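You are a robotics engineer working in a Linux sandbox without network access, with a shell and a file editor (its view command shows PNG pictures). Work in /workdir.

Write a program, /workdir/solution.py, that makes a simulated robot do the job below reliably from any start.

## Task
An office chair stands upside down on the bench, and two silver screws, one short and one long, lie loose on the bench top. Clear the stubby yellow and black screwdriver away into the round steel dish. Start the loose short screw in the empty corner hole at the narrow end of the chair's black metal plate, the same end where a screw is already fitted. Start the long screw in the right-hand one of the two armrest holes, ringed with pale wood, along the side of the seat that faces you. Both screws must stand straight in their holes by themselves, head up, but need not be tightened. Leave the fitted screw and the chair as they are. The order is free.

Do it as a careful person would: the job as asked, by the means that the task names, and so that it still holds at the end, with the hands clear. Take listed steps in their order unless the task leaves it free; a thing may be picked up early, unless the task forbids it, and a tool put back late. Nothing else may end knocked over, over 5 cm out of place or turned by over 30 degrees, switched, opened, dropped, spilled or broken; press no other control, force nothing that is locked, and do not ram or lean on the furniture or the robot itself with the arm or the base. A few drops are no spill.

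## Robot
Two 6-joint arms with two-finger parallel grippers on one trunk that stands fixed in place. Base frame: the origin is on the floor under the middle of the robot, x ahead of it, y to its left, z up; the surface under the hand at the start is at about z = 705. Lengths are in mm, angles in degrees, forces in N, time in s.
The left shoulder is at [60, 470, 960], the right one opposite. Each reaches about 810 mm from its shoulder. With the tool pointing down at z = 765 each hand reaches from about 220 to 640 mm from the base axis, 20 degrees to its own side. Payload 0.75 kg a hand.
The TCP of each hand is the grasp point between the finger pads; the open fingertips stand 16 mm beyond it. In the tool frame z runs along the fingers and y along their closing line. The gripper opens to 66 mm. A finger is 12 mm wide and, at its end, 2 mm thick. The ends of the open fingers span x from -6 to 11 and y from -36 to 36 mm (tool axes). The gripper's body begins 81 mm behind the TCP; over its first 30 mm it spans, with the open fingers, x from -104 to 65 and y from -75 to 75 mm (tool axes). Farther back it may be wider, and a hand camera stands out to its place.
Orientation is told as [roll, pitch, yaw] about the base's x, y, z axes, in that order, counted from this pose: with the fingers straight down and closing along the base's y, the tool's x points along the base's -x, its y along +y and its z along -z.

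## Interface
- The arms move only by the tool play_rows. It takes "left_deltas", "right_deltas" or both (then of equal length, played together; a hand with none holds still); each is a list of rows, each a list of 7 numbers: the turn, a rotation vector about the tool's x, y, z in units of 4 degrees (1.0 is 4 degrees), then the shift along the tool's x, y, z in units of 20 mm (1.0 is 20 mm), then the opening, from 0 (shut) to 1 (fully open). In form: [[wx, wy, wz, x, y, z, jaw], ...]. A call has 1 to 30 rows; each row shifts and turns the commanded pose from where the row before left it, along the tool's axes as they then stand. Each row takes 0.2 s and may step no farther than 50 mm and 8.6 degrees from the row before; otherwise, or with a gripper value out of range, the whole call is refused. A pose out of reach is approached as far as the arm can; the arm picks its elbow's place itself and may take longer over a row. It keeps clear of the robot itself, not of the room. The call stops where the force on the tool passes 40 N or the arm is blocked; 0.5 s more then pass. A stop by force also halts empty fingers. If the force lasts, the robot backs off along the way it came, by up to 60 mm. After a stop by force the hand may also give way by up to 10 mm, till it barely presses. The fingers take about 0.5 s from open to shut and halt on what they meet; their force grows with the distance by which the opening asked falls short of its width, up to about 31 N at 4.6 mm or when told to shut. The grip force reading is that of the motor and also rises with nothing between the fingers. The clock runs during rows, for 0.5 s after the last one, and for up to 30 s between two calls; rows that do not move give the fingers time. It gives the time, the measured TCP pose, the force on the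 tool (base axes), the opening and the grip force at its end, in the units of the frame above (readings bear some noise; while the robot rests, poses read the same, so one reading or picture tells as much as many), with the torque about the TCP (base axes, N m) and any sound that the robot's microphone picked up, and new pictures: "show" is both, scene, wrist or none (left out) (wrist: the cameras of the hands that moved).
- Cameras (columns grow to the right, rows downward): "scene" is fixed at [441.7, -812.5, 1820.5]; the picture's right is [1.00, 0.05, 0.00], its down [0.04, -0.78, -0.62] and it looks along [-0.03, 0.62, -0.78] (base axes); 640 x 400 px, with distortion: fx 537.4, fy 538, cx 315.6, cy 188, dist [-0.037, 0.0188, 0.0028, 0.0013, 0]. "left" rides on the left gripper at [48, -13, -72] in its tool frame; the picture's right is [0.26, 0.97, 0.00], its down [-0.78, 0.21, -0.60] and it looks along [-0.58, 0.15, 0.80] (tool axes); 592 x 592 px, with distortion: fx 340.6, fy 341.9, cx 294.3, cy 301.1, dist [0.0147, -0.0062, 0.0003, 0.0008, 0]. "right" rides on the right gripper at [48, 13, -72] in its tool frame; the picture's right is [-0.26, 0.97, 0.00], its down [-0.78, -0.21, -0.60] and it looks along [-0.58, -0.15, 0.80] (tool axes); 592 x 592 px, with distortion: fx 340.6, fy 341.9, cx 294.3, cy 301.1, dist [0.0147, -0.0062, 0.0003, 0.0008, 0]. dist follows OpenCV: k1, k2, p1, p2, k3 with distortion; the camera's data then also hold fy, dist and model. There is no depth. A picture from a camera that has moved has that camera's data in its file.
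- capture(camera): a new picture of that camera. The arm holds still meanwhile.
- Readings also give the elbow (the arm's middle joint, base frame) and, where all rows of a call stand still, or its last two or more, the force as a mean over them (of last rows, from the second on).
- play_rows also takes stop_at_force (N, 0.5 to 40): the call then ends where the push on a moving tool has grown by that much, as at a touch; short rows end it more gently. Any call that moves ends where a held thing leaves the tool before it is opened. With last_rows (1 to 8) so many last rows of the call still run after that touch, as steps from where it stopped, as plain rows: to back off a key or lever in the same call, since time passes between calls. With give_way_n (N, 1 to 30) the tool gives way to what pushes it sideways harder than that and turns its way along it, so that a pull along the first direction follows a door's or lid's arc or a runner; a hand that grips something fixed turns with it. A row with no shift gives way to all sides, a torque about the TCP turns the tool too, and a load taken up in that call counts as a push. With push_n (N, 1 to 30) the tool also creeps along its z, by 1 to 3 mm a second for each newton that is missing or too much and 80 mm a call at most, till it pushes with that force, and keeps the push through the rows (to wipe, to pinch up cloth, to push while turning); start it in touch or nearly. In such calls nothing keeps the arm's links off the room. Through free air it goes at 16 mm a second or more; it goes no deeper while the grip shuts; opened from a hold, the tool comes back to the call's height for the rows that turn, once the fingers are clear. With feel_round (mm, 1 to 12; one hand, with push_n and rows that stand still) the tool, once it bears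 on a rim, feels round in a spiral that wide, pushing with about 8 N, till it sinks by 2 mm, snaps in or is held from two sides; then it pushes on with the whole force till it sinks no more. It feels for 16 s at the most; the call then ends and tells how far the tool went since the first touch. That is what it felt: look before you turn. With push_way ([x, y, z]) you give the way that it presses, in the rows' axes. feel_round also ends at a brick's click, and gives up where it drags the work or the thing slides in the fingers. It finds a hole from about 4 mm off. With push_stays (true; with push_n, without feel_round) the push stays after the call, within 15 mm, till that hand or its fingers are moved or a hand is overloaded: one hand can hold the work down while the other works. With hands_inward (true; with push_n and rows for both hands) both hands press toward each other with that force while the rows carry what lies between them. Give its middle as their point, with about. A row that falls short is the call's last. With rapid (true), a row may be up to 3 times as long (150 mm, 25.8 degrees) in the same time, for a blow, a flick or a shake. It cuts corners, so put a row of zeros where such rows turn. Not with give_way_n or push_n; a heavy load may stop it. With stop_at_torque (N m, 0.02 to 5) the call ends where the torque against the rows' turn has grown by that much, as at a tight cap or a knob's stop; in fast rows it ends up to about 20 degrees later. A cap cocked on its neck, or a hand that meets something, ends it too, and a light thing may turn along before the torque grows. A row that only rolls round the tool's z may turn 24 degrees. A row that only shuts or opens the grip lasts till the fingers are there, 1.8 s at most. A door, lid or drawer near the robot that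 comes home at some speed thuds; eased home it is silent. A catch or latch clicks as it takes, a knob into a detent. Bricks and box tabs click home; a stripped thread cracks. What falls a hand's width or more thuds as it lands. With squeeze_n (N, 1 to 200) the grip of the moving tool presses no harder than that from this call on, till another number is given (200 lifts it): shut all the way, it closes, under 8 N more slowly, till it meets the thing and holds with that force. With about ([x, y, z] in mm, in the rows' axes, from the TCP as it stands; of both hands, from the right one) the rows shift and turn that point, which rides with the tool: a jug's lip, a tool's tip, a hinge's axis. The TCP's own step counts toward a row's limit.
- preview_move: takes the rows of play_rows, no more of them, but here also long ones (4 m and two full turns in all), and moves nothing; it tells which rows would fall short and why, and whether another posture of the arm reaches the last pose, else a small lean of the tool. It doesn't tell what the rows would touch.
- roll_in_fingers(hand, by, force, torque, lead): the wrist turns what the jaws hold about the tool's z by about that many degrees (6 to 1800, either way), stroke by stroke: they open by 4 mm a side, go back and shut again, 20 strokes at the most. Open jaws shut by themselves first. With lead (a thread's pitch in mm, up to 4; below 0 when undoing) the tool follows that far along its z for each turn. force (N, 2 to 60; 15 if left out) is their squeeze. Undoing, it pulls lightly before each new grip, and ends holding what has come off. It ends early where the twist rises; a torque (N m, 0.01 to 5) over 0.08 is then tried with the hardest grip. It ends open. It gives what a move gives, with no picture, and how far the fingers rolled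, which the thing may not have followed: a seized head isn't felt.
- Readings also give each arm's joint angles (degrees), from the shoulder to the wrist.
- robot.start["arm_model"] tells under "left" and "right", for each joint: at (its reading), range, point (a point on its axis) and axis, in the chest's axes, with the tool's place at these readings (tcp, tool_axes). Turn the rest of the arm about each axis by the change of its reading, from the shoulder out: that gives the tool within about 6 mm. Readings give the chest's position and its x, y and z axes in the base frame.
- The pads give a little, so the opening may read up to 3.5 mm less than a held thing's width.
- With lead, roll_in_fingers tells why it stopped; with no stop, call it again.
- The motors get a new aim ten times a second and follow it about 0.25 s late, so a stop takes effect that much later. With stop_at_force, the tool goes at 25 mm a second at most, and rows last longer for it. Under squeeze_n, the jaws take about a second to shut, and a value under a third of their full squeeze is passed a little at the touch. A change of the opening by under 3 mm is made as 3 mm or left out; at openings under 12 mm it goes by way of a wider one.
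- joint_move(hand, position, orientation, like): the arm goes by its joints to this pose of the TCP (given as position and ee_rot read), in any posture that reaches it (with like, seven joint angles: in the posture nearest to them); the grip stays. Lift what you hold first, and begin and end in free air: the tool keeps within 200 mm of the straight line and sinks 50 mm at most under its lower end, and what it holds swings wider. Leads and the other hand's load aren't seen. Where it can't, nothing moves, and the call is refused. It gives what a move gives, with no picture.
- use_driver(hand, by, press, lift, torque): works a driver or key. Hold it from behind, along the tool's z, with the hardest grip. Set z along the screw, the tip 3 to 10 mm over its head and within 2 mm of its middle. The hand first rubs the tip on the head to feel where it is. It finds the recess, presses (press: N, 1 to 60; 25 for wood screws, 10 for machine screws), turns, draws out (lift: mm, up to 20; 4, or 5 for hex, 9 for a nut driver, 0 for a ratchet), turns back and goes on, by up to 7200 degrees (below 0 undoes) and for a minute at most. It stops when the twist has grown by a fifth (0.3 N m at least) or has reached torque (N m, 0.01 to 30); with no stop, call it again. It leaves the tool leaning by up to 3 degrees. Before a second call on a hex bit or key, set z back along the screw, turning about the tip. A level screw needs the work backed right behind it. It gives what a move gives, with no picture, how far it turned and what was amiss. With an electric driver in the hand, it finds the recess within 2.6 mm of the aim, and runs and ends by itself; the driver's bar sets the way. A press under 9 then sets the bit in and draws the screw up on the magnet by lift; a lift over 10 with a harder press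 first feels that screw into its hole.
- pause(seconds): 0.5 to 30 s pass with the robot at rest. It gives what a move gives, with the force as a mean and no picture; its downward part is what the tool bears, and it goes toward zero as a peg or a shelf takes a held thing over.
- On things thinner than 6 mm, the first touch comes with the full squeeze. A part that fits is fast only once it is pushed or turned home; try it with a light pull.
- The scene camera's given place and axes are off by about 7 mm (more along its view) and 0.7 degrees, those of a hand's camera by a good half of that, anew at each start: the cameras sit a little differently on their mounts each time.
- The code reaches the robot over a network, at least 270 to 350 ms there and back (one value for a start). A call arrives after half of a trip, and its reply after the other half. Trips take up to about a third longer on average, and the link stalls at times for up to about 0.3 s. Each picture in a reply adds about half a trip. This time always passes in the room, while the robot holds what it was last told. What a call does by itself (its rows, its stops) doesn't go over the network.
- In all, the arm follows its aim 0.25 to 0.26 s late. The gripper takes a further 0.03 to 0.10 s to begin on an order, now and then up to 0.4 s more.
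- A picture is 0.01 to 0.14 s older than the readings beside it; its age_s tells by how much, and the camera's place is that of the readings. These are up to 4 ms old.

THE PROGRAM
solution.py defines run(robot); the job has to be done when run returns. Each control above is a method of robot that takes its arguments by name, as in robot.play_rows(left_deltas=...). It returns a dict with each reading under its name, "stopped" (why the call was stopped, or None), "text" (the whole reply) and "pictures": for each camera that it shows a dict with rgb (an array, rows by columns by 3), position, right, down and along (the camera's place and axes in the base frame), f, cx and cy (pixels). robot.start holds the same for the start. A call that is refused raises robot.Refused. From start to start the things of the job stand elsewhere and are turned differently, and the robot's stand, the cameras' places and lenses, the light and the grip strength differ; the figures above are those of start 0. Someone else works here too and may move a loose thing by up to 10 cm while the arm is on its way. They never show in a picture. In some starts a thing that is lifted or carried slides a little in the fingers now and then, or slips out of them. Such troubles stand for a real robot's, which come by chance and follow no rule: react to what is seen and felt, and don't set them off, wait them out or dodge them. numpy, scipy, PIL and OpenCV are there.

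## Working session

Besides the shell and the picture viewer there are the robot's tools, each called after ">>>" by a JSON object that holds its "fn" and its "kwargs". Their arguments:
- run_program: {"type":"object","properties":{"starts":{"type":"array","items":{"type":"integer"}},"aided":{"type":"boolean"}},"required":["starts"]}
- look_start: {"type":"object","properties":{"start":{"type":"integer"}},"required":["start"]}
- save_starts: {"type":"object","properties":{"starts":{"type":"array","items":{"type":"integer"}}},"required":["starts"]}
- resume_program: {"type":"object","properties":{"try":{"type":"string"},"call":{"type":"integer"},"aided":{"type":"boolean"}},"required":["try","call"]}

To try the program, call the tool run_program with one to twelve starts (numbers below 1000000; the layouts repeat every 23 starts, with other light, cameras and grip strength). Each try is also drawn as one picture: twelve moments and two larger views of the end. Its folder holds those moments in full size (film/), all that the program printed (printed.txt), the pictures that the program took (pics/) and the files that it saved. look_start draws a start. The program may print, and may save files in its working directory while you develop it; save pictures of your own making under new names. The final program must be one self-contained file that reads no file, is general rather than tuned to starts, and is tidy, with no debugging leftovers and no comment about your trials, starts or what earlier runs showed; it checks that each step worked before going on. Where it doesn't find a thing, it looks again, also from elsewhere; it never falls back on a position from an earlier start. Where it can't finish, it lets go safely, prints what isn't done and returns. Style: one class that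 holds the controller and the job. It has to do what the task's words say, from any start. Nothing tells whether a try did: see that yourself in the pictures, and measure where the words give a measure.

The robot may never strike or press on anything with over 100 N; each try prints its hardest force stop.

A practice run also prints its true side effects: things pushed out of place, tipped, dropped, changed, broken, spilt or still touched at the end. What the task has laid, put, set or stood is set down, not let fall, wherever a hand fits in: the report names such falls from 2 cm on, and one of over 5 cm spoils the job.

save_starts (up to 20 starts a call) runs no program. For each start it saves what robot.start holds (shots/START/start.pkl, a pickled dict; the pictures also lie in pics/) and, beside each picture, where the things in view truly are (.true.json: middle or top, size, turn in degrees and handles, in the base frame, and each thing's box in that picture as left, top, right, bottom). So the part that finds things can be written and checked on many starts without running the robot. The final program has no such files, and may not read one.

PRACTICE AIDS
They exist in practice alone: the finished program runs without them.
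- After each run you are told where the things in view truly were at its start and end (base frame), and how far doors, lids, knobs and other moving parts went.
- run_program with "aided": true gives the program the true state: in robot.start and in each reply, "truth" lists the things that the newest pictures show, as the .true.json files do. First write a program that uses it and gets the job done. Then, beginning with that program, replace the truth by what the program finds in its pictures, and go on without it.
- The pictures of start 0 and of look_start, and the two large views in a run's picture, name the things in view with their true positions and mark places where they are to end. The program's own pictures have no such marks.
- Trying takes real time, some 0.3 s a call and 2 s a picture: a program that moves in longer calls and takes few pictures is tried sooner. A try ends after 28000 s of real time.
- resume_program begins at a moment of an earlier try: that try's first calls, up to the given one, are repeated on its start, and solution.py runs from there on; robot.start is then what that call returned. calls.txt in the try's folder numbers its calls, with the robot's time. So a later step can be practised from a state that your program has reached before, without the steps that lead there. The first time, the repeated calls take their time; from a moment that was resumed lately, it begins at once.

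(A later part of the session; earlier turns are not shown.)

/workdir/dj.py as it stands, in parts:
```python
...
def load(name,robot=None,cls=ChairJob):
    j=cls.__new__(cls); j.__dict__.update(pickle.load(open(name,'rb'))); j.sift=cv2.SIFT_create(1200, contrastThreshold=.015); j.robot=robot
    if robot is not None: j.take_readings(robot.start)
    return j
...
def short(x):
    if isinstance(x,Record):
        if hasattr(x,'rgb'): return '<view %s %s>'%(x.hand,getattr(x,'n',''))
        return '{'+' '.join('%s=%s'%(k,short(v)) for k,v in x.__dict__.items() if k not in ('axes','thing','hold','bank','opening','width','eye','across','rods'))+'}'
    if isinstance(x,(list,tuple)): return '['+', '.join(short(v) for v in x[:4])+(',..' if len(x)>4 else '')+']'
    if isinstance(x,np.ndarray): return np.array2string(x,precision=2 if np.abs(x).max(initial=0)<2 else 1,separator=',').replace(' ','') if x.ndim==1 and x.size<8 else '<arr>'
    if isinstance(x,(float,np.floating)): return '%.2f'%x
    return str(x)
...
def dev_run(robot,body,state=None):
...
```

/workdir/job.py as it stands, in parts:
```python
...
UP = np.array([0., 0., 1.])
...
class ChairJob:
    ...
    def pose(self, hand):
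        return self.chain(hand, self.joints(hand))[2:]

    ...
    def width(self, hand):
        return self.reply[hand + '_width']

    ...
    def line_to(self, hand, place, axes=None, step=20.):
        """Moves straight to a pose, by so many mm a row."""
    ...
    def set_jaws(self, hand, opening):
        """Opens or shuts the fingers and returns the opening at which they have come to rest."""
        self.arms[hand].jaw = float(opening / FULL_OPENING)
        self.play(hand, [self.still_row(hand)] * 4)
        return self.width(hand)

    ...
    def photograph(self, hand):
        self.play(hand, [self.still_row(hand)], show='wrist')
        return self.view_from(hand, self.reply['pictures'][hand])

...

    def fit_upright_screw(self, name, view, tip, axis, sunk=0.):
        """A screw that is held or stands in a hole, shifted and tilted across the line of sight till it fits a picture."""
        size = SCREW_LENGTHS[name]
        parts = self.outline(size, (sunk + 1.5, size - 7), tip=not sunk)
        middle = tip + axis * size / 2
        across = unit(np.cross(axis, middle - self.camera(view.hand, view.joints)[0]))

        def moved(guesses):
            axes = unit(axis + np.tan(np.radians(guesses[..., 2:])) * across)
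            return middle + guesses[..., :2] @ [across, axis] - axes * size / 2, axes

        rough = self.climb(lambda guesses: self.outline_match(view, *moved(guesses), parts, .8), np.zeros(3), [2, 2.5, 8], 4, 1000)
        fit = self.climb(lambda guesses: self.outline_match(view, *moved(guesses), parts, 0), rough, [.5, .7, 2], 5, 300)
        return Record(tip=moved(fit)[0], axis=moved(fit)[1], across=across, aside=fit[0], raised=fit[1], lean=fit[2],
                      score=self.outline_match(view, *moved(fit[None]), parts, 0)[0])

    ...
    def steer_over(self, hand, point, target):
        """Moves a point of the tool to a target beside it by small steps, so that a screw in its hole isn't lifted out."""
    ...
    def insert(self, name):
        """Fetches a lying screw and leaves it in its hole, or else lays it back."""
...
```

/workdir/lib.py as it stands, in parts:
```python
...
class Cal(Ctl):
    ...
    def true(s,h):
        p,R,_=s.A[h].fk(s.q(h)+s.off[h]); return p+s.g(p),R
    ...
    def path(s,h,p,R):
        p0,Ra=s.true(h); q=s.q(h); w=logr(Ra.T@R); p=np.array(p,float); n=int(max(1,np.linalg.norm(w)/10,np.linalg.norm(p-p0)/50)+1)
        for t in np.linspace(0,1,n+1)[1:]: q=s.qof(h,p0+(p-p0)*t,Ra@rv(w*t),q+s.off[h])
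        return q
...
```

```bash
cd /workdir && grep -v "set_jaws\|shank_end\|fit_upright\|hover =" runs/035_start3/log.txt | cut -c1-210 | head -150
```

```text
  calibrate = None @30 0s
  find_dish = [{name=dish place=[272.,-58.,705.] score=0.49}] @35 1s
  find[screwdriver, [<view left 0>, <view right 1>, <view right 2>, <view right 3>,..]] = [{name=screwdriver place=[476.5,-58.7,785.] heading=12 score=3.47 grip=[476.5,-58.7,800.5]}] @35 1s
survey = None @35 82s
ATTEMPT () None
MARK c35 call 35
>clear_driver  @35
  >locate dish @35
      find_dish = [{name=dish place=[274.,-56.,705.] score=0.57}] @37 1s
    find[dish, [<view right 16>]] = [{name=dish place=[274.,-56.,705.] score=0.57}] @37 1s
  locate = {name=dish place=[274.,-56.,705.] score=0.57} @37 13s
  >locate screwdriver @37
    find[screwdriver, [<view right 17>]] = [{name=screwdriver place=[497.5,-43.7,785.] heading=328 score=4.86 grip=[497.5,-43.7,800.5]}] @39 0s
  locate = {name=screwdriver place=[497.5,-43.7,785.] heading=328 score=4.86 grip=[497.5,-43.7,800.5]} @39 5s
  plan_transfer = [{hand=right place=[496.3,-45.7,808.4] cost=3.95 entry=[42.8,46.2,51.2,4.5,67.1,73.7]}, {hand=right place=[262.7,-67.3,733.7] cost=0.00 entry=[63.3,30.5,94.,-0.,55.5,18.3]}] @39 0s
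  >pick_up  @39
    find[screwdriver, [<view right 18>]] = [{name=screwdriver place=[497.5,-43.7,785.] heading=328 score=4.56 grip=[497.5,-43.7,800.5]}] @43 0s
      sink[[496.3,-45.7,808.4]] = -3.08 @53 6s
    come_down[[496.3,-45.7,808.4]] = -3.08 @53 7s
  pick_up = {name=screwdriver grip=[0.3,0.,8.4]} @56 20s
  carry = True @58 4s
  find_dish = [{name=dish place=[274.,-56.,705.] score=0.29}] @59 1s
      sink[[262.7,-67.3,733.7]] = -3.12 @79 18s
    come_down[[262.7,-67.3,733.7]] = -3.12 @79 21s
  lay_down = None @82 26s
  >locate dish @82
      find_dish = [{name=dish place=[274.,-56.,705.] score=0.62}] @84 0s
    find[dish, [<view right 20>]] = [{name=dish place=[274.,-56.,705.] score=0.62}] @84 0s
  locate = {name=dish place=[274.,-56.,705.] score=0.62} @84 6s
  >locate screwdriver @84
    find[screwdriver, [<view right 21>]] = [{name=screwdriver place=[269.8,-70.7,705.] heading=40 score=4.13 grip=[269.8,-70.7,720.5]}] @86 0s
  locate = {name=screwdriver place=[269.8,-70.7,705.] heading=40 score=4.13 grip=[269.8,-70.7,720.5]} @86 6s
clear_driver = None @86 85s
ATTEMPT () None
MARK c86 call 86
>start_screw short screw @86
  >locate_hole short screw @86
    find_hole[<view left 22>] = {way=[0.56,0.02,-0.83] place=[637.1,83.6,788.] score=0.79} @90 0s
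    find_hole[<view left 23>] = {way=[0.66,-0.37,-0.66] place=[635.9,86.4,788.] score=0.80} @92 0s
  locate_hole = {place=[640.4,83.7,783.3] depth=8.00 released=None} @92 19s
    plan_insertions = [{hand=left place=[635.3,91.3,805.2] cost=3.50 entry=[27.5,51.8,57.3,39.3,33.6,-54.5]}] @92 0s
      >locate dish @92
          find_dish = [{name=dish place=[272.,-52.,705.] score=0.65}] @94 0s
        find[dish, [<view left 24>]] = [{name=dish place=[272.,-52.,705.] score=0.65}] @94 0s
      locate = {name=dish place=[272.,-52.,705.] score=0.65} @94 7s
      >locate short screw @94
        find[short screw, [<view left 25>]] = [{name=short screw place=[362.8,170.6,705.] heading=64.98 score=0.14 tip=[368.3,182.2,708.] axis=[-0.42,-0.9,0.15] grip=[358.2,160.7,711.6]}] @97 0s
      locate = {name=short screw place=[362.8,170.6,705.] heading=64.98 score=0.14 tip=[368.3,182.2,708.] axis=[-0.42,-0.9,0.15] grip=[358.2,160.7,711.6]} @97 9s
      >pick_up  @97
        find[short screw, [<view left 26>]] = [] @101 0s
      pick_up = None @103 9s
    take_screw = [{hand=left place=[635.3,91.3,805.2] cost=3.50 entry=[27.5,51.8,57.3,39.3,33.6,-54.5]}, None] @103 25s
  insert = None @103 25s
    plan_insertions = [{hand=left place=[635.3,91.3,805.2] cost=3.50 entry=[27.5,51.8,57.3,39.3,33.6,-54.5]}] @103 0s
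      >locate dish @103
          find_dish = [{name=dish place=[272.,-52.,705.] score=0.63}] @105 0s
        find[dish, [<view left 27>]] = [{name=dish place=[272.,-52.,705.] score=0.63}] @105 0s
      locate = {name=dish place=[272.,-52.,705.] score=0.63} @105 6s
      >locate short screw @105
        find[short screw, [<view left 28>]] = [{name=short screw place=[362.5,170.4,705.] heading=63.96 score=0.15 tip=[368.2,182.,708.] axis=[-0.43,-0.89,0.15] grip=[357.7,160.7,711.6]}] @108 0s
      locate = {name=short screw place=[362.5,170.4,705.] heading=63.96 score=0.15 tip=[368.2,182.,708.] axis=[-0.43,-0.89,0.15] grip=[357.7,160.7,711.6]} @108 8s
      >pick_up  @108
        find[short screw, [<view left 29>]] = [{name=short screw place=[360.8,171.8,705.] heading=60.39 score=0.15 tip=[367.1,183.,708.] axis=[-0.49,-0.86,0.15] grip=[355.4,162.3,711.6]}] @112 0s
          sink[[353.2,158.5,721.6]] = -2.41 @127 9s
        come_down[[353.2,158.5,721.6]] = -2.41 @127 10s
      pick_up = {name=short screw grip=[-2.4,0.,10.4] axis=[-0.74,0.,-0.68] tip=[15.2,0.,26.7]} @130 23s
    take_screw = [{hand=left place=[635.3,91.3,805.2] cost=3.50 entry=[27.5,51.8,57.3,39.3,33.6,-54.5]}, {name=short screw grip=[-2.4,0.,10.4] axis=[-0.74,0.,-0.68] tip=[15.2,0.,26.7]}] @130 37s
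    carry = True @132 6s
    >set_in  @132
      find_hole[<view left 31>] = {way=[0.59,-0.65,-0.47] place=[641.6,82.9,783.3] score=0.81} @137 0s
        sink[[637.7,88.7,783.3]] = 1.84 @151 15s
      come_down[[637.7,88.7,783.3]] = 1.84 @151 16s
      find_hole[<view left 32>] = {way=[0.57,-0.63,-0.52] place=[638.9,85.5,785.2] score=0.72} @155 0s
      steer_down[[638.9,85.3,785.2]] = [639.8,85.1,784.8] @173 20s
      sink[[639.8,85.1,785.2]] = -3.09 @181 13s
      find_hole[<view left 33>] = {way=[0.58,-0.63,-0.52] place=[639.5,85.1,785.2] score=0.66} @185 0s
      steer_down[[639.5,85.,785.2]] = [639.7,85.1,785.7] @198 14s
      sink[[639.7,85.1,785.2]] = -3.15 @208 16s
      find_hole[<view left 34>] = {way=[0.56,-0.64,-0.52] place=[639.3,85.3,785.2] score=0.72} @212 0s
      steer_down[[638.9,85.5,785.2]] = [637.9,84.8,785.3] @229 17s
      sink[[637.9,84.8,785.2]] = -2.79 @242 20s
      find_hole[<view left 35>] = {way=[0.6,-0.64,-0.48] place=[639.3,85.3,785.2] score=0.78} @246 0s
      steer_down[[638.9,85.5,785.2]] = [638.,85.4,785.] @286 50s
      sink[[638.,85.4,785.2]] = -0.16 @290 7s
      find_hole[<view left 36>] = {way=[0.6,-0.64,-0.48] place=[639.7,85.1,785.2] score=0.77} @294 0s
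      steer_down[[639.3,85.3,785.2]] = [640.5,87.2,784.] @329 51s
      sink[[640.5,87.2,785.2]] = -3.35 @338 16s
      find_hole[<view left 37>] = {way=[0.58,-0.67,-0.47] place=[639.3,85.7,785.2] score=0.80} @342 0s
      steer_down[[638.9,85.9,785.2]] = [638.8,86.1,784.8] @374 45s
      sink[[638.8,86.1,785.2]] = -0.61 @378 7s
      find_hole[<view left 38>] = {way=[0.62,-0.64,-0.46] place=[639.7,85.1,785.2] score=0.84} @382 0s
      steer_down[[639.7,84.6,785.2]] = [639.8,84.8,784.5] @412 38s
      sink[[639.8,84.8,785.2]] = -0.72 @416 7s
      find_hole[<view left 39>] = {way=[0.64,-0.62,-0.45] place=[641.1,84.5,785.2] score=0.87} @420 0s
      steer_down[[641.4,83.6,785.2]] = [640.8,84.6,784.3] @435 15s
      sink[[640.8,84.6,785.2]] = -2.39 @440 9s
      find_hole[<view left 40>] = {way=[0.65,-0.61,-0.45] place=[639.5,86.1,785.2] score=0.90} @444 0s
      steer_down[[639.8,85.2,785.2]] = [638.7,86.2,784.4] @458 14s
      sink[[638.7,86.2,785.2]] = -1.12 @462 6s
      find_hole[<view left 41>] = {way=[0.65,-0.6,-0.45] place=[639.9,85.9,785.2] score=0.88} @466 0s
      steer_down[[640.2,85.,785.2]] = [640.2,85.,785.8] @493 29s
      sink[[640.2,85.,785.2]] = -1.76 @501 13s
      find_hole[<view left 42>] = {way=[0.66,-0.6,-0.44] place=[639.9,85.5,785.2] score=0.88} @505 0s
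      steer_down[[639.5,86.4,785.2]] = [639.1,86.3,785.4] @521 17s
      sink[[639.1,86.3,785.2]] = 0.18 @525 7s
      find_hole[<view left 43>] = {way=[0.65,-0.62,-0.44] place=[639.5,85.5,785.2] score=0.88} @529 0s
      steer_down[[639.6,86.2,785.2]] = [639.9,85.9,785.4] @552 26s
      sink[[639.9,85.9,785.2]] = -2.63 @560 12s
      find_hole[<view left 44>] = {way=[0.6,-0.66,-0.45] place=[639.7,85.3,785.2] score=0.80} @564 0s
      steer_down[[639.4,86.2,785.2]] = [638.2,85.4,784.3] @583 21s
      sink[[638.2,85.4,785.2]] = -4.43 @590 10s
      find_hole[<view left 45>] = {way=[0.61,-0.65,-0.45] place=[639.7,85.3,785.2] score=0.86} @594 0s
      steer_down[[639.4,86.2,785.2]] = [639.2,86.9,784.5] @611 18s
      sink[[639.2,86.9,785.2]] = -4.26 @621 15s
      find_hole[<view left 46>] = {way=[0.63,-0.63,-0.46] place=[639.9,85.1,785.2] score=0.85} @625 0s
      steer_down[[640.7,83.9,785.2]] = [640.8,84.2,785.6] @649 26s
      sink[[640.8,84.2,785.2]] = -4.69 @658 13s
    set_in = False @659 729s
          sink[[352.9,159.4,719.2]] = 11.93 @670 10s
        come_down[[352.9,159.4,719.2]] = 11.93 @670 13s
      lay_down = None @673 18s
    put_back = None @673 24s
  insert = None @673 794s
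    plan_insertions = [{hand=left place=[630.8,86.7,807.] cost=3.12 entry=[40.,51.7,57.,-40.1,34.8,56.1]}] @673 0s
      >locate dish @673
          find_dish = [{name=dish place=[272.,-52.,705.] score=0.64}] @675 0s
        find[dish, [<view left 47>]] = [{name=dish place=[272.,-52.,705.] score=0.64}] @675 0s
      locate = {name=dish place=[272.,-52.,705.] score=0.64} @675 7s
      >locate short screw @675
        find[short screw, [<view left 48>]] = [{name=short screw place=[351.1,164.7,705.] heading=76.94 score=0.14 tip=[354.,177.2,708.] axis=[-0.22,-0.96,0.15] grip=[348.6,154.1,711.6]}] @678 1s
      locate = {name=short screw place=[351.1,164.7,705.] heading=76.94 score=0.14 tip=[354.,177.2,708.] axis=[-0.22,-0.96,0.15] grip=[348.6,154.1,711.6]} @678 9s
      >lay_handy  @678
        plan_transfer = [{hand=left place=[348.6,154.1,721.] cost=1.50 entry=[47.6,28.5,100.7,-0.,50.8,-55.5]}, {hand=left place=[350.,161.4,721.] cost=3.40 entry=[46.8,27.8,101.9,-0.,50.3,-103.2]}] @678 0s
        >pick_up  @678
          find[short screw, [<view left 49>]] = [{name=short screw place=[351.6,165.9,705.] heading=82.26 score=0.22 tip=[353.4,178.6,708.] axis=[-0.13,-0.98,0.15] grip=[350.2,155.1,711.6]}] @682 1s
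            sink[[350.2,155.1,721.]] = -0.69 @699 12s
          come_down[[350.2,155.1,721.]] = -0.69 @699 14s
        pick_up = {name=short screw grip=[-0.7,0.,9.4] axis=[-0.99,-0.,-0.15] tip=[23.,0.,13.]} @702 28s
        carry = True @704 4s
            sink[[350.,161.4,721.]] = -0.71 @721 18s
          come_down[[350.,161.4,721.]] = -0.71 @721 21s
        lay_down = None @724 26s
      lay_handy = None @724 59s
      >locate dish @724
          find_dish = [{name=dish place=[272.,-52.,705.] score=0.65}] @726 0s
        find[dish, [<view left 50>]] = [{name=dish place=[272.,-52.,705.] score=0.65}] @726 0s
      locate = {name=dish place=[272.,-52.,705.] score=0.65} @726 8s
      >locate short screw @726
        find[short screw, [<view left 51>]] = [{name=short screw place=[357.2,166.8,705.] heading=33.51 score=0.15 tip=[367.9,173.9,708.] axis=[-0.82,-0.55,0.15] grip=[348.1,160.8,711.6]}] @729 0s
      locate = {name=short screw place=[357.2,166.8,705.] heading=33.51 score=0.15 tip=[367.9,173.9,708.] axis=[-0.82,-0.55,0.15] grip=[348.1,160.8,711.6]} @729 10s
```

```bash
cd /workdir && grep -v "set_jaws\|shank_end\|fit_upright\|hover =\|dish" runs/035_start3/log.txt | cut -c1-170 | sed -n '125,260p' | sed 's/tip=.*@/@/'
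```

```text
      >pick_up  @729
        find[short screw, [<view left 52>]] = [{name=short screw place=[357.4,167.3,705.] heading=33.60 score=0.14 tip=[368.1,174.4,708.] axis=[-0.82,-0.55,0.15] grip=[34
          sink[[344.7,158.9,721.6]] = -2.50 @751 12s
        come_down[[344.7,158.9,721.6]] = -2.50 @751 13s
      pick_up = {name=short screw grip=[-1.9,0.,10.7] axis=[-0.74,0.,-0.67] @754 27s
    take_screw = [{hand=left place=[630.8,86.7,807.] cost=3.12 entry=[40.,51.7,57.,-40.1,34.8,56.1]}, {name=short screw grip=[-1.9,0.,10.7] axis=[-0.74,0.,-0.67] tip=[15.
    carry = True @756 9s
    >set_in  @756
      find_hole[<view left 54>] = {way=[0.86,-0.02,-0.51] place=[639.1,84.5,785.2] score=0.68} @761 0s
        sink[[632.2,85.7,785.2]] = -0.60 @781 26s
      come_down[[632.2,85.7,785.2]] = -0.60 @781 28s
      find_hole[<view left 55>] = {way=[0.83,-0.01,-0.55] place=[640.5,84.2,784.6] score=0.71} @785 0s
      steer_down[[640.3,84.3,784.6]] = [640.,84.1,784.7] @801 17s
      sink[[640.,84.1,784.6]] = -3.40 @808 9s
      find_hole[<view left 56>] = {way=[0.85,-0.02,-0.53] place=[640.5,84.4,784.6] score=0.72} @812 0s
      steer_down[[640.9,84.5,784.6]] = [641.,84.4,784.4] @828 15s
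      sink[[641.,84.4,784.6]] = -7.93 @834 10s
      steer_over[[640.5,84.4,776.7]] = None @838 7s
    set_in = True @838 113s
TRUTH [('short screw', [640.0, 79.0, 793.0], 3), ('short screw', [759.0, 80.0, 779.0], 0)]
    >release short screw @839
    release = None @844 10s
  insert = None @844 254s
  >inspect short screw @844
  inspect = [-0.09,0.16,0.98] @848 16s
TRUTH [('short screw', [639.0, 81.0, 793.0], 13), ('short screw', [759.0, 80.0, 779.0], 0)]
  >straighten short screw @848
      sink[[629.9,86.,807.2]] = -0.20 @854 2s
    come_down[[629.9,86.,807.2]] = -0.20 @854 4s
    steer_over[[629.9,86.,807.2]] = None @858 3s
    steer_over[[633.1,86.1,807.9]] = None @863 7s
TRUTH [('short screw', [641.0, 80.0, 794.0], 3)]
    >release short screw @864
    release = None @869 8s
  straighten = None @869 32s
  >inspect short screw @869
  inspect = [-0.19,0.02,0.98] @874 19s
TRUTH [('short screw', [639.0, 80.0, 793.0], 12), ('short screw', [759.0, 80.0, 779.0], 0)]
  >straighten short screw @874
      sink[[630.8,86.3,808.1]] = -0.61 @885 6s
    come_down[[630.8,86.3,808.1]] = -0.61 @885 8s
    steer_over[[630.8,86.3,808.1]] = None @887 2s
    steer_over[[634.8,85.9,806.8]] = None @895 13s
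TRUTH [('short screw', [642.0, 80.0, 793.0], 2), ('short screw', [759.0, 80.0, 779.0], 0)]
    >release short screw @896
    release = None @901 9s
  straighten = None @901 42s
  >inspect short screw @901
  inspect = [0.07,-0.05,1.] @905 19s
TRUTH [('short screw', [643.0, 79.0, 793.0], 8), ('short screw', [759.0, 80.0, 779.0], 0)]
start_screw = None @905 1219s
ATTEMPT ('short screw',) None
MARK c905 call 905
>start_screw long screw @905
  >locate_hole long screw @905
    find_hole[<view right 66>] = {way=[-0.12,0.52,-0.84] place=[509.5,-66.7,785.] score=0.87} @909 0s
    find_hole[<view right 67>] = {way=[0.67,-0.33,-0.67] place=[506.3,-64.3,785.] score=0.90} @912 0s
  locate_hole = {place=[509.,-65.4,782.5] depth=5.00 released=None} @912 27s
    plan_insertions = [{hand=right place=[499.7,-67.4,815.] cost=1.05 entry=[51.9,35.2,88.4,-66.,32.3,90.7]}, {hand=left place=[500.5,-61.3,815.] cost=1.71 entry=[56.8,51
      >locate long screw @914
        find[long screw, [<view left 69>]] = [{name=long screw place=[333.,88.9,705.] heading=-21.64 score=0.23 tip=[348.7,82.7,708.] axis=[-0.92,0.37,0.11] grip=[319.2,9
      locate = {name=long screw place=[333.,88.9,705.] heading=-21.64 score=0.23 @917 11s
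      >lay_handy  @917
ATTEMPT ('long screw',) no hand can move the long screw
MARK c917 call 917
>clear_driver  @917
  >locate screwdriver @919
    find[screwdriver, [<view left 71>]] = [{name=screwdriver place=[266.8,-64.7,705.] heading=220 score=4.72 grip=[266.8,-64.7,720.5]}] @921 0s
  locate = {name=screwdriver place=[266.8,-64.7,705.] heading=220 score=4.72 grip=[266.8,-64.7,720.5]} @921 7s
clear_driver = None @921 16s
ATTEMPT () None
MARK c921 call 921
>start_screw short screw @921
  >inspect short screw @921
  inspect = [0.07,-0.04,1.] @926 23s
TRUTH [('short screw', [643.0, 79.0, 793.0], 8), ('short screw', [759.0, 80.0, 779.0], 0)]
start_screw = None @926 23s
ATTEMPT ('short screw',) None
MARK c926 call 926
>start_screw long screw @926
    plan_insertions = [{hand=right place=[499.7,-67.4,815.] cost=1.05 entry=[51.9,35.2,88.4,-66.,32.3,90.7]}, {hand=left place=[500.5,-61.3,815.] cost=1.71 entry=[56.8,51
      >locate long screw @928
        find[long screw, [<view left 75>]] = [{name=long screw place=[332.6,88.8,705.] heading=-21.17 score=0.22 tip=[348.3,82.7,708.] axis=[-0.93,0.36,0.11] grip=[318.7,
      locate = {name=long screw place=[332.6,88.8,705.] heading=-21.17 score=0.22 @931 10s
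      >lay_handy  @931
ATTEMPT ('long screw',) no hand can move the long screw
MARK c931 call 931
ATTEMPT ('left', array([ 73.58, -34.86, 126.81,   0.  ,  88.05,  -1.42])) None
MARK c932 call 932
The long screw is not started: no hand can move the long screw.
```

```bash
cd /workdir && grep "shank_end\|fit_upright" runs/035_start3/log.txt | head -40 | sed 's/fit_upright_screw//; s/tip=.*aside/aside/; s/@.*//' | paste - - | tr -s ' '
```

```text
 [<view left 30>] = {aside=0.79 raised=-0.96 lean=-3.06 score=0.22} 	 shank_end = [-3.50, 0.00] 
 [<view left 31>] = {aside=-0.10 raised=1.02 lean=-1.43 score=0.23} 	 shank_end = [-1.40, 1.01] 
 [<view left 32>] = {aside=0.07 raised=0.39 lean=1.25 score=0.24} 	 shank_end = [0.10, 1.20] 
 [<view left 33>] = {aside=-0.01 raised=0.47 lean=-0.75 score=0.27} 	 shank_end = [0.30, 1.24] 
 [<view left 34>] = {aside=-0.20 raised=0.14 lean=1.36 score=0.26} 	 shank_end = [0.60, 1.30] 
 [<view left 35>] = {aside=-0.42 raised=0.92 lean=2.97 score=0.26} 	 shank_end = [0.30, 1.77] 
 [<view left 36>] = {aside=-0.46 raised=-0.52 lean=2.16 score=0.21} 	 shank_end = [1.50, 1.77] 
 [<view left 37>] = {aside=-2.49 raised=3.37 lean=9.32 score=0.14} 	 shank_end = [0.20, 1.21] 
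 [<view left 38>] = {aside=0.07 raised=2.12 lean=9.79 score=0.15} 	 shank_end = [-1.30, 1.47] 
 [<view left 39>] = {aside=-0.63 raised=-1.50 lean=5.80 score=0.15} 	 shank_end = [-0.10, 1.49] 
 [<view left 40>] = {aside=2.37 raised=1.15 lean=1.45 score=0.12} 	 shank_end = [-0.10, 1.80] 
 [<view left 41>] = {aside=-0.20 raised=-0.63 lean=2.01 score=0.12} 	 shank_end = [-0.00, 1.85] 
 [<view left 42>] = {aside=1.47 raised=1.32 lean=-13.46 score=0.12} 	 shank_end = [-3.50, 0.00] 
 [<view left 43>] = {aside=-2.15 raised=-1.79 lean=-8.58 score=0.10} 	 shank_end = [0.80, 1.30] 
 [<view left 44>] = {aside=0.23 raised=-1.21 lean=-0.24 score=0.12} 	 shank_end = [-0.00, 1.67] 
 [<view left 45>] = {aside=-0.39 raised=0.89 lean=1.11 score=0.13} 	 shank_end = [-0.40, 1.42] 
 [<view left 46>] = {aside=0.21 raised=-0.09 lean=-1.05 score=0.11} 	 shank_end = [0.30, 1.19] 
 [<view left 53>] = {aside=-0.08 raised=-2.21 lean=1.31 score=0.25} 	 shank_end = [-0.40, 1.36] 
 [<view left 54>] = {aside=-0.29 raised=1.91 lean=-3.47 score=0.17} 	 shank_end = [-0.20, 1.71] 
 [<view left 55>] = {aside=-0.00 raised=-3.45 lean=1.30 score=0.28} 	 shank_end = [3.40, 0.00] 
```

```bash
cd /workdir && sed -n '894,902p' runs/035_start3/calls.txt | cut -c1-200; cat > solution.py <<'EOF'
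import sys; sys.path.insert(0,'/workdir')
from dj import *
def body(j):
    h='left'; j.arms[h].jaw=0.
    def show(t):
        v=j.photograph(h); print(t,j.width(h),j.reply[h+'_grasp_force'],short(j.pose(h)[0]),[(t['centre'],t['tilt'],t['yaw'],t['foot_top_z']) for t in v.truth if t['name']=='short screw' and t['centre'][0]<700],flush=True)
    show('held')
    for w in (9,13,16,20,36):
        j.set_jaws(h,w); show(w)
    j.robot.pause(seconds=5); show('later')
    place,axes=j.pose(h); j.line_to(h, place - 20 * axes[:, 2] + 20 * UP, step=8); show('back')
def run(robot): dev_run(robot,body,state='/workdir/runs/035_start3/at_c905.pkl')
EOF
```

```text
894 1276.7 s play_rows
895 1277.7 s play_rows
896 1278.8 s play_rows
897 1282.0 s play_rows
898 1283.9 s play_rows
899 1285.9 s play_rows
900 1288.0 s play_rows
901 1289.9 s play_rows
902 1295.7 s play_rows
```

>>> {"fn": "resume_program", "kwargs": {"try": "035_start3", "call": 896, "aided": true}}

```text
start 3: the program ran to its end; ended at 1308 s after 15 calls; force stops 0; side effects: none; picture: runs/036_start3/film.png
truly, at the start (base frame, mm): stubby screwdriver middle [515.0, -56.0, 801.0], turned -17.0 degrees; screw dish middle [274.0, -54.0, 718.0], turned -87.0 degrees; short screw middle [364.0, 169.0, 710.0], turned 0.0 degrees; near left plate hole top [641.0, 80.0, 780.0], turned -102.0 degrees; long screw middle [335.0, 86.0, 710.0], turned -90.0 degrees; near right armrest hole top [510.0, -65.0, 780.0], turned -102.0 degrees; castor middle [399.0, -2.0, 1167.0], turned -102.0 degrees; castor middle [645.0, 251.0, 1167.0], turned -102.0 degrees; castor socket middle [567.0, -296.0, 1135.0], turned to 0.0 degrees (shut 0.0, open 360.0); gas lift middle [700.0, -27.0, 1061.0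], slid to -0.0 (shut -100.0, open 0.0); five-star base middle [700.0, -27.0, 1120.0], turned to -0.0 degrees (shut 0.0, open 360.0); red screwdriver middle [694.0, 143.0, 800.0], turned 174.0 degrees; tilt housing middle [700.0, -34.0, 840.0], turned to -0.0 degrees (shut 0.0, open 12.0)
truly, at the end (base frame, mm): stubby screwdriver middle [280.0, -56.0, 726.0], turned -45.0 degrees; screw dish middle [274.0, -54.0, 718.0], turned -87.0 degrees; short screw middle [643.0, 80.0, 793.0], turned 159.0 degrees; near left plate hole top [641.0, 80.0, 780.0], turned -102.0 degrees; long screw middle [335.0, 86.0, 710.0], turned -90.0 degrees; near right armrest hole top [510.0, -65.0, 780.0], turned -102.0 degrees; tilt housing middle [700.0, -34.0, 840.0], turned to -0.0 degrees (shut 0.0, open 12.0); red screwdriver middle [694.0, 143.0, 800.0], turned 174.0 degrees; tilt mechanism middle [700.0, -21.0, 803.0], turned -90.0 degrees; short screw middle [759.0, 80.0, 779.0], turned -82.0 degrees; chair seat middle [718.0, -14.0, 745.0], turned -102.0 degrees; height lever middle [797.0, -2.0, 845.0], turned to -0.0 degrees (shut 0.0, open 12.0); tension knob middle [700.0, -102.0, 852.0], turned to 360.0 degrees (shut 0.0, open 1440.0); gas lift middle [700.0, -27.0, 1061.0], slid to -0.2 (shut -100.0, open 0.0); five-star base middle [700.0, -27.0, 1120.0], turned to -0.0 degrees (shut 0.0, open 360.0); castor middle [645.0, 251.0, 1167.0], turned -102.0 degrees
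truly, parts that move: castor socket turns from 0 (shut) to 360 (open) degrees: 0 at the start, 0 to 0 on the way, 0 at the end; gas lift slides from -100 (shut) to 0 (open) mm: -0 at the start, -0.2 to -0 on the way, -0.2 at the end; five-star base turns from 0 (shut) to 360 (open) degrees: -0 at the start, -0 to -0 on the way, -0 at the end; tilt housing turns from 0 (shut) to 12 (open) degrees: -0 at the start, -0 to -0 on the way, -0 at the end; tension knob turns from 0 (shut) to 1440 (open) degrees: 360 at the start, 360 to 360 on the way, 360 at the end; height lever turns from 0 (shut) to 12 (open) degrees: -0 at the start, -0 to -0 on the way, -0 at the end
30 s
```

```bash
cd /workdir && cat runs/036_start3/log.txt | grep -v set_jaws; ls runs/036_start3/pics | tail -12; cat mont.py crop.py
```

```text
held 11.8 20.0 [634.8,85.9,806.8] [([642.0, 80.0, 793.0], 2, 154.0, [780.0, 806.0])]
9 12.1 9.1 [634.8,85.9,806.9] [([642.0, 80.0, 793.0], 2, 154.0, [780.0, 806.0])]
13 13.0 0.0 [634.3,86.2,806.5] [([643.0, 80.0, 793.0], 7, 159.0, [779.0, 807.0])]
16 16.1 0.1 [634.4,86.2,806.5] [([643.0, 80.0, 793.0], 7, 159.0, [779.0, 807.0])]
20 20.1 0.1 [634.2,86.3,806.3] [([643.0, 80.0, 793.0], 7, 159.0, [779.0, 807.0])]
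36 36.0 0.1 [633.9,86.2,806.] [([643.0, 80.0, 793.0], 7, 159.0, [779.0, 807.0])]
later 36.0 0.0 [634.2,86.,806.4] [([643.0, 80.0, 793.0], 7, 159.0, [779.0, 807.0])]
back 36.0 0.0 [617.2,90.7,833.9] [([643.0, 80.0, 793.0], 7, 159.0, [779.0, 807.0])]
961_left.json
961_left.png
963_left.json
963_left.png
965_left.json
965_left.png
967_left.json
967_left.png
969_left.json
969_left.png
971_left.json
971_left.png
import sys,cv2,numpy as np
def mont(files,out,cols=3,size=None):
    ims=[cv2.imread(f) if isinstance(f,str) else f for f in files]
    H=max(i.shape[0] for i in ims);W=max(i.shape[1] for i in ims)
    ims=[cv2.copyMakeBorder(i,0,H-i.shape[0],0,W-i.shape[1],cv2.BORDER_CONSTANT) for i in ims]
    while len(ims)%cols: ims.append(ims[0]*0)
    m=np.vstack([np.hstack(ims[i:i+cols]) for i in range(0,len(ims),cols)])
    if size: m=cv2.resize(m,None,fx=size,fy=size,interpolation=cv2.INTER_AREA if size<1 else cv2.INTER_CUBIC)
    cv2.imwrite(out,m)
if __name__=='__main__':
    mont(sys.argv[3:],'/workdir/m.png',int(sys.argv[1]),float(sys.argv[2]))
import sys,cv2,numpy as np
x0,y0,x1,y1,sc,cols=map(float,sys.argv[1:7]); ims=[]
for f in sys.argv[7:]:
    im=cv2.resize(cv2.imread(f)[int(y0):int(y1),int(x0):int(x1)],None,fx=sc,fy=sc,interpolation=cv2.INTER_CUBIC); cv2.putText(im,f.split('/')[-1][:-4],(3,14),0,.5,(0,255,0)); ims.append(im)
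cols=int(cols)
while len(ims)%cols: ims.append(ims[0]*0)
cv2.imwrite('/workdir/m.png',np.vstack([np.hstack(ims[i:i+cols]) for i in range(0,len(ims),cols)]))
```

```bash
cd /workdir && python3 crop.py 200 200 400 400 2.4 3 runs/036_start3/pics/959_left.png runs/036_start3/pics/963_left.png runs/036_start3/pics/967_left.png
```

```text
[ WARN:0@0.011] global loadsave.cpp:275 findDecoder imread_('runs/036_start3/pics/959_left.png'): can't open/read file: check file path/integrity
Traceback (most recent call last):
  File "/workdir/crop.py", line 4, in <module>
    im=cv2.resize(cv2.imread(f)[int(y0):int(y1),int(x0):int(x1)],None,fx=sc,fy=sc,interpolation=cv2.INTER_CUBIC); cv2.putText(im,f.split('/')[-1][:-4],(3,14),0,.5,(0,255,0)); ims.append(im)
                  ~~~~~~~~~~~~~^^^^^^^^^^^^^^^^^^^^^^^^^^^^^^^^^
TypeError: 'NoneType' object is not subscriptable
```

View /workdir/m.png

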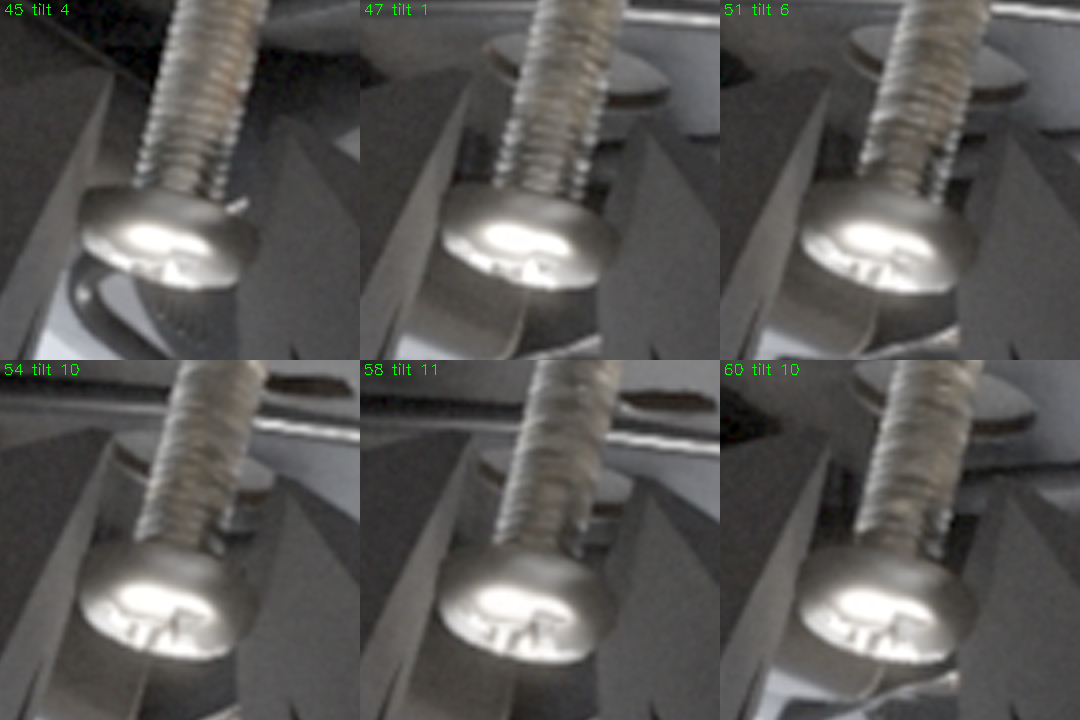

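```bash
cd /workdir && ls runs/036_start3/pics/*.png | tail -8 | tr '\n' ' '; f=($(ls runs/036_start3/pics/*.png | tail -8)); python3 crop.py 200 200 400 400 2 3 ${f[0]} ${f[2]} ${f[5]}
```

```text
runs/036_start3/pics/956_left.png runs/036_start3/pics/958_left.png runs/036_start3/pics/961_left.png runs/036_start3/pics/963_left.png runs/036_start3/pics/965_left.png runs/036_start3/pics/967_left.png runs/036_start3/pics/969_left.png runs/036_start3/pics/971_left.png 
```

View /workdir/m.png

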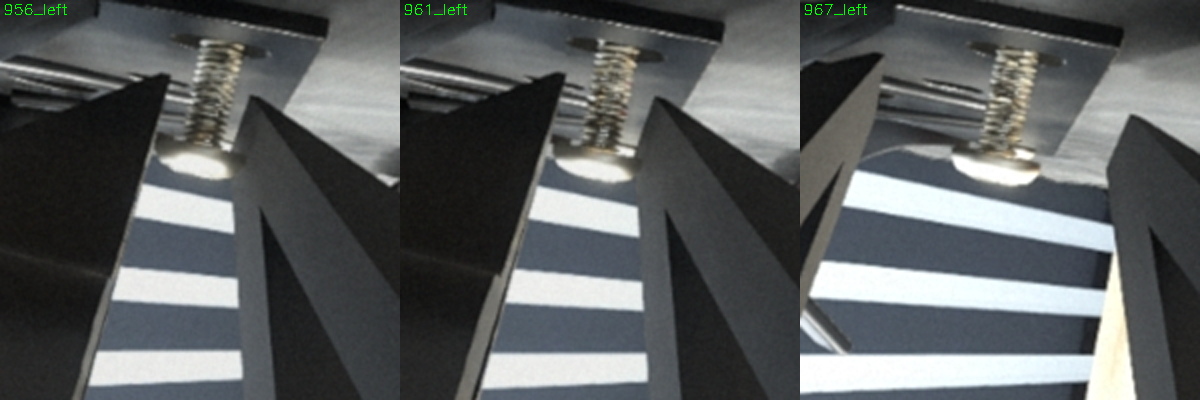

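```bash
cd /workdir && grep -l roll_in_fingers runs/*/calls.txt; for f in $(grep -l roll_in_fingers runs/*/calls.txt); do d=$(dirname $f); echo == $d; tail -25 $d/printed.txt | cut -c1-250; done | head -80; python3 - <<'EOF'
import json,glob
d=json.load(open(glob.glob('shots/0/pics/*scene*.true.json')[0]))
for t in (d if isinstance(d,list) else d.get('things',d)):
    if 'hole' in t['name'] or 'screw' in t['name']: print(t)
EOF
```

```text
runs/022_start23/calls.txt
runs/025_start23/calls.txt
== runs/022_start23
[-0.4  0.   0.9] [42.4 59.9 37.6 -0.6 76.8 -0.7]
    a [([510.0, -62.0, 796.0], 13, 89.0)]
11.1
    b [([511.0, -63.0, 797.0], 11, 86.0)]
['stops so far: 1, the hardest at 40 N', 'stopped: the force on the tool passed its limit at 40 N (the readings are from after the stop); the commanded pose is now the measured one', 'fingers rolled: 101.0', 'strokes: 2']
r  174.0 err [1.  3.6 0.6] [  12.7   10.5 -142.4] w 1.1 q [ 43  59  40  -1  74 143]
    c0 [([510.0, -67.0, 797.0], 8, -12.0)]
['stops so far: 1, the hardest at 40 N', 'fingers rolled: 0.0', 'strokes: 0', 'stopped: the jaws are shut, and hold nothing']
r  176.7 err [1.7 3.3 1.1] [  12.8   10.3 -142.2] w 0.0 q [ 43  59  40  -1  74 143]
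    c1 [([510.0, -68.0, 797.0], 10, -12.0)]
['stops so far: 1, the hardest at 40 N', 'fingers rolled: 0.0', 'strokes: 0', 'stopped: the jaws are shut, and hold nothing']
r  179.4 err [1.9 3.2 1.3] [  12.8   10.3 -142.3] w 0.0 q [ 43  59  40  -1  74 143]
    c2 [([510.0, -68.0, 797.0], 10, -12.0)]
['stops so far: 1, the hardest at 40 N', 'fingers rolled: 0.0', 'strokes: 0', 'stopped: the jaws are shut, and hold nothing']
r  182.2 err [2.  3.1 1.4] [  12.8   10.3 -142.3] w 0.0 q [ 43  59  40  -1  74 143]
    c3 [([510.0, -68.0, 797.0], 10, -12.0)]
== runs/025_start23
[-0.6 -0.2 -3.2]
    a [([510.0, -62.0, 796.0], 13, 89.0)]
10.9
    b [([511.0, -65.0, 798.0], 3, 86.0)]
['fingers rolled: 291.0', 'strokes: 3', 'stopped: the grip shut on nothing']
[ -3.9  -4.  -13.4] 8.0 [ 42.3  59.5  41.3  -0.4  74.4 175.2]
    c0 [([507.0, -67.0, 796.0], 16, -148.0)]
['fingers rolled: 3.0', 'strokes: 3', 'stopped: the arm has no room for the strokes']
[ -4.1  -7.3 -17.6] 6.9 [ 41.7  59.1  43.    0.7  73.2 175.3]
    c1 [([509.0, -68.0, 797.0], 11, -167.0)]
['fingers rolled: 3.0', 'strokes: 3', 'stopped: the arm has no room for the strokes']
[ -5.1  -7.7 -17.6] 6.7 [ 41.6  58.6  43.8   1.   72.7 175.3]
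    c2 [([508.0, -68.0, 796.0], 16, -159.0)]
['fingers rolled: 3.0', 'strokes: 3', 'stopped: the arm has no room for the strokes']
[ -6.   -9.8 -17.9] 7.1 [ 41.5  57.9  45.4   1.2  71.9 172.5]
    c3 [([509.0, -68.0, 796.0], 12, -159.0)]
    d [([509.0, -68.0, 797.0], 12, -158.0)]
{'name': 'stubby screwdriver', 'centre': [515.0, -56.0, 801.0], 'size': [31.0, 31.0, 98.0], 'yaw': -17.0, 'tilt': 90, 'foot_top_z': [785.0, 816.0], 'box': [338, 191, 377, 213]}
{'name': 'screw dish', 'centre': [298.0, -227.0, 718.0], 'size': [138.0, 138.0, 26.0], 'yaw': 56.0, 'tilt': 0, 'foot_top_z': [705.0, 731.0], 'box': [232, 255, 292, 310]}
{'name': 'short screw', 'centre': [364.0, 169.0, 710.0], 'size': [13.0, 13.0, 26.0], 'yaw': 0.0, 'tilt': 81, 'foot_top_z': [700.0, 720.0], 'box': [297, 154, 303, 161]}
{'name': 'near left plate hole', 'top': [641.0, 80.0, 780.0], 'size': [7.0, 7.0], 'yaw': -102.0}
{'name': 'long screw', 'centre': [335.0, 86.0, 710.0], 'size': [13.0, 13.0, 34.0], 'yaw': -90.0, 'tilt': 84, 'foot_top_z': [700.0, 720.0], 'box': [282, 176, 294, 184]}
{'name': 'near right armrest hole', 'top': [510.0, -65.0, 780.0], 'size': [7.0, 7.0], 'yaw': -102.0}
```

```bash
cd /workdir && cat > solution.py <<'EOF'
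import sys; sys.path.insert(0,'/workdir')
from dj import *
def body(j):
    h='left'; j.arms[h].jaw=0.; j.arms[h].lead=np.array([0,0,0,0,0,0.])
    def show(t):
        v=j.photograph(h); print(t,j.width(h),short(j.pose(h)[0]),[(t['centre'],t['tilt'],t['yaw'],t['foot_top_z']) for t in v.truth if t['name']=='short screw' and t['centre'][0]<700],flush=True)
    show('held'); p0=j.pose(h)[0]; out=None
    for k,(dx,dy) in enumerate([(-1,0),(-2,0),(-1,0),(0,0),(-1,1),(-1,-1),(-3,0),(-1,0),(0,0),(-.5,0)]):
        if k: j.set_jaws(h,0)
        j.steer_over(h,np.zeros(3),p0+[dx,dy,0]); show('held %s %s'%(dx,dy))
        j.set_jaws(h,18); show('   free')
def run(robot): dev_run(robot,body,state='/workdir/runs/035_start3/at_c905.pkl')
EOF
```

```text
(no output)
```

>>> {"fn": "resume_program", "kwargs": {"try": "035_start3", "call": 896, "aided": true}}

```text
start 3: the program ran to its end; ended at 1409 s after 99 calls; force stops 0; side effects: none; picture: runs/037_start3/film.png
truly, at the start (base frame, mm): stubby screwdriver middle [515.0, -56.0, 801.0], turned -17.0 degrees; screw dish middle [274.0, -54.0, 718.0], turned -87.0 degrees; short screw middle [364.0, 169.0, 710.0], turned 0.0 degrees; near left plate hole top [641.0, 80.0, 780.0], turned -102.0 degrees; long screw middle [335.0, 86.0, 710.0], turned -90.0 degrees; near right armrest hole top [510.0, -65.0, 780.0], turned -102.0 degrees; castor middle [399.0, -2.0, 1167.0], turned -102.0 degrees; castor middle [645.0, 251.0, 1167.0], turned -102.0 degrees; castor socket middle [567.0, -296.0, 1135.0], turned to 0.0 degrees (shut 0.0, open 360.0); gas lift middle [700.0, -27.0, 1061.0], slid to -0.0 (shut -100.0, open 0.0); five-star base middle [700.0, -27.0, 1120.0], turned to -0.0 degrees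 (shut 0.0, open 360.0); red screwdriver middle [694.0, 143.0, 800.0], turned 174.0 degrees; tilt housing middle [700.0, -34.0, 840.0], turned to -0.0 degrees (shut 0.0, open 12.0)
truly, at the end (base frame, mm): stubby screwdriver middle [280.0, -56.0, 726.0], turned -45.0 degrees; screw dish middle [274.0, -54.0, 718.0], turned -87.0 degrees; short screw middle [643.0, 80.0, 793.0], turned 162.0 degrees; near left plate hole top [641.0, 80.0, 780.0], turned -102.0 degrees; long screw middle [335.0, 86.0, 710.0], turned -90.0 degrees; near right armrest hole top [510.0, -65.0, 780.0], turned -102.0 degrees; tilt mechanism middle [700.0, -21.0, 803.0], turned -90.0 degrees; red screwdriver middle [695.0, 143.0, 800.0], turned 174.0 degrees; chair seat middle [718.0, -13.0, 745.0], turned -102.0 degrees; tilt housing middle [700.0, -34.0, 840.0], turned to -0.0 degrees (shut 0.0, open 12.0); height lever middle [797.0, -2.0, 845.0], turned to -0.0 degrees (shut 0.0, open 12.0); tension knob middle [700.0, -102.0, 852.0], turned to 360.0 degrees (shut 0.0, open 1440.0); gas lift middle [700.0, -27.0, 1060.0], slid to -0.4 (shut -100.0, open 0.0); five-star base middle [700.0, -27.0, 1120.0], turned to -0.0 degrees (shut 0.0, open 360.0); castor middle [646.0, 251.0, 1167.0], turned -102.0 degrees; castor middle [400.0, -2.0, 1167.0], turned -102.0 degrees
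truly, parts that move: castor socket turns from 0 (shut) to 360 (open) degrees: 0 at the start, 0 to 0 on the way, 0 at the end; gas lift slides from -100 (shut) to 0 (open) mm: -0 at the start, -0.4 to -0 on the way, -0.4 at the end; five-star base turns from 0 (shut) to 360 (open) degrees: -0 at the start, -0 to -0 on the way, -0 at the end; tilt housing turns from 0 (shut) to 12 (open) degrees: -0 at the start, -0 to -0 on the way, -0 at the end; height lever turns from 0 (shut) to 12 (open) degrees: -0 at the start, -0 to -0 on the way, -0 at the end; tension knob turns from 0 (shut) to 1440 (open) degrees: 360 at the start, 360 to 360 on the way, 360 at the end
217 s
```

```bash
cd /workdir && cat runs/037_start3/log.txt | grep -v "set_jaws\|steer"
```

```text
held 11.8 [634.8,85.9,806.8] [([642.0, 80.0, 793.0], 2, 154.0, [780.0, 806.0])]
held -1 0 11.8 [634.6,85.9,806.8] [([641.0, 80.0, 793.0], 1, 153.0, [780.0, 806.0])]
   free 17.7 [634.5,86.,806.8] [([643.0, 78.0, 793.0], 10, 150.0, [778.0, 807.0])]
held -2 0 11.8 [633.3,85.8,806.7] [([642.0, 80.0, 793.0], 4, 151.0, [779.0, 806.0])]
   free 17.7 [633.3,85.7,806.8] [([643.0, 78.0, 793.0], 13, 162.0, [778.0, 807.0])]
held -1 0 11.8 [633.2,85.9,807.1] [([643.0, 80.0, 793.0], 9, 163.0, [779.0, 807.0])]
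   free 18.0 [633.3,85.9,806.9] [([643.0, 78.0, 793.0], 13, 162.0, [778.0, 807.0])]
held 0 0 11.8 [634.2,85.5,807.] [([643.0, 80.0, 794.0], 14, 153.0, [779.0, 808.0])]
   free 17.7 [634.,85.3,807.] [([643.0, 78.0, 792.0], 15, 162.0, [778.0, 807.0])]
held -1 1 11.5 [633.9,86.1,806.7] [([643.0, 80.0, 793.0], 10, 154.0, [779.0, 807.0])]
   free 17.7 [633.7,86.,806.8] [([643.0, 80.0, 793.0], 10, 155.0, [779.0, 807.0])]
held -1 -1 11.8 [634.7,84.8,805.6] [([643.0, 79.0, 793.0], 13, 154.0, [779.0, 807.0])]
   free 17.7 [634.6,85.,805.6] [([643.0, 79.0, 793.0], 13, 157.0, [778.0, 807.0])]
held -3 0 11.5 [631.9,85.1,805.3] [([641.0, 79.0, 793.0], 6, 153.0, [779.0, 807.0])]
   free 17.7 [632.,85.1,805.6] [([641.0, 79.0, 793.0], 6, 152.0, [779.0, 807.0])]
held -1 0 11.8 [633.6,85.9,805.6] [([643.0, 80.0, 794.0], 8, 153.0, [780.0, 808.0])]
   free 17.7 [633.3,85.9,805.4] [([643.0, 78.0, 793.0], 13, 163.0, [778.0, 807.0])]
held 0 0 11.8 [634.5,86.4,806.1] [([644.0, 80.0, 794.0], 13, 159.0, [779.0, 808.0])]
   free 17.7 [634.4,86.2,806.1] [([643.0, 80.0, 793.0], 12, 162.0, [778.0, 807.0])]
held -0.5 0 11.8 [634.5,86.6,806.] [([643.0, 80.0, 793.0], 12, 161.0, [778.0, 807.0])]
   free 17.7 [634.4,86.8,806.] [([643.0, 80.0, 793.0], 12, 162.0, [778.0, 807.0])]
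```

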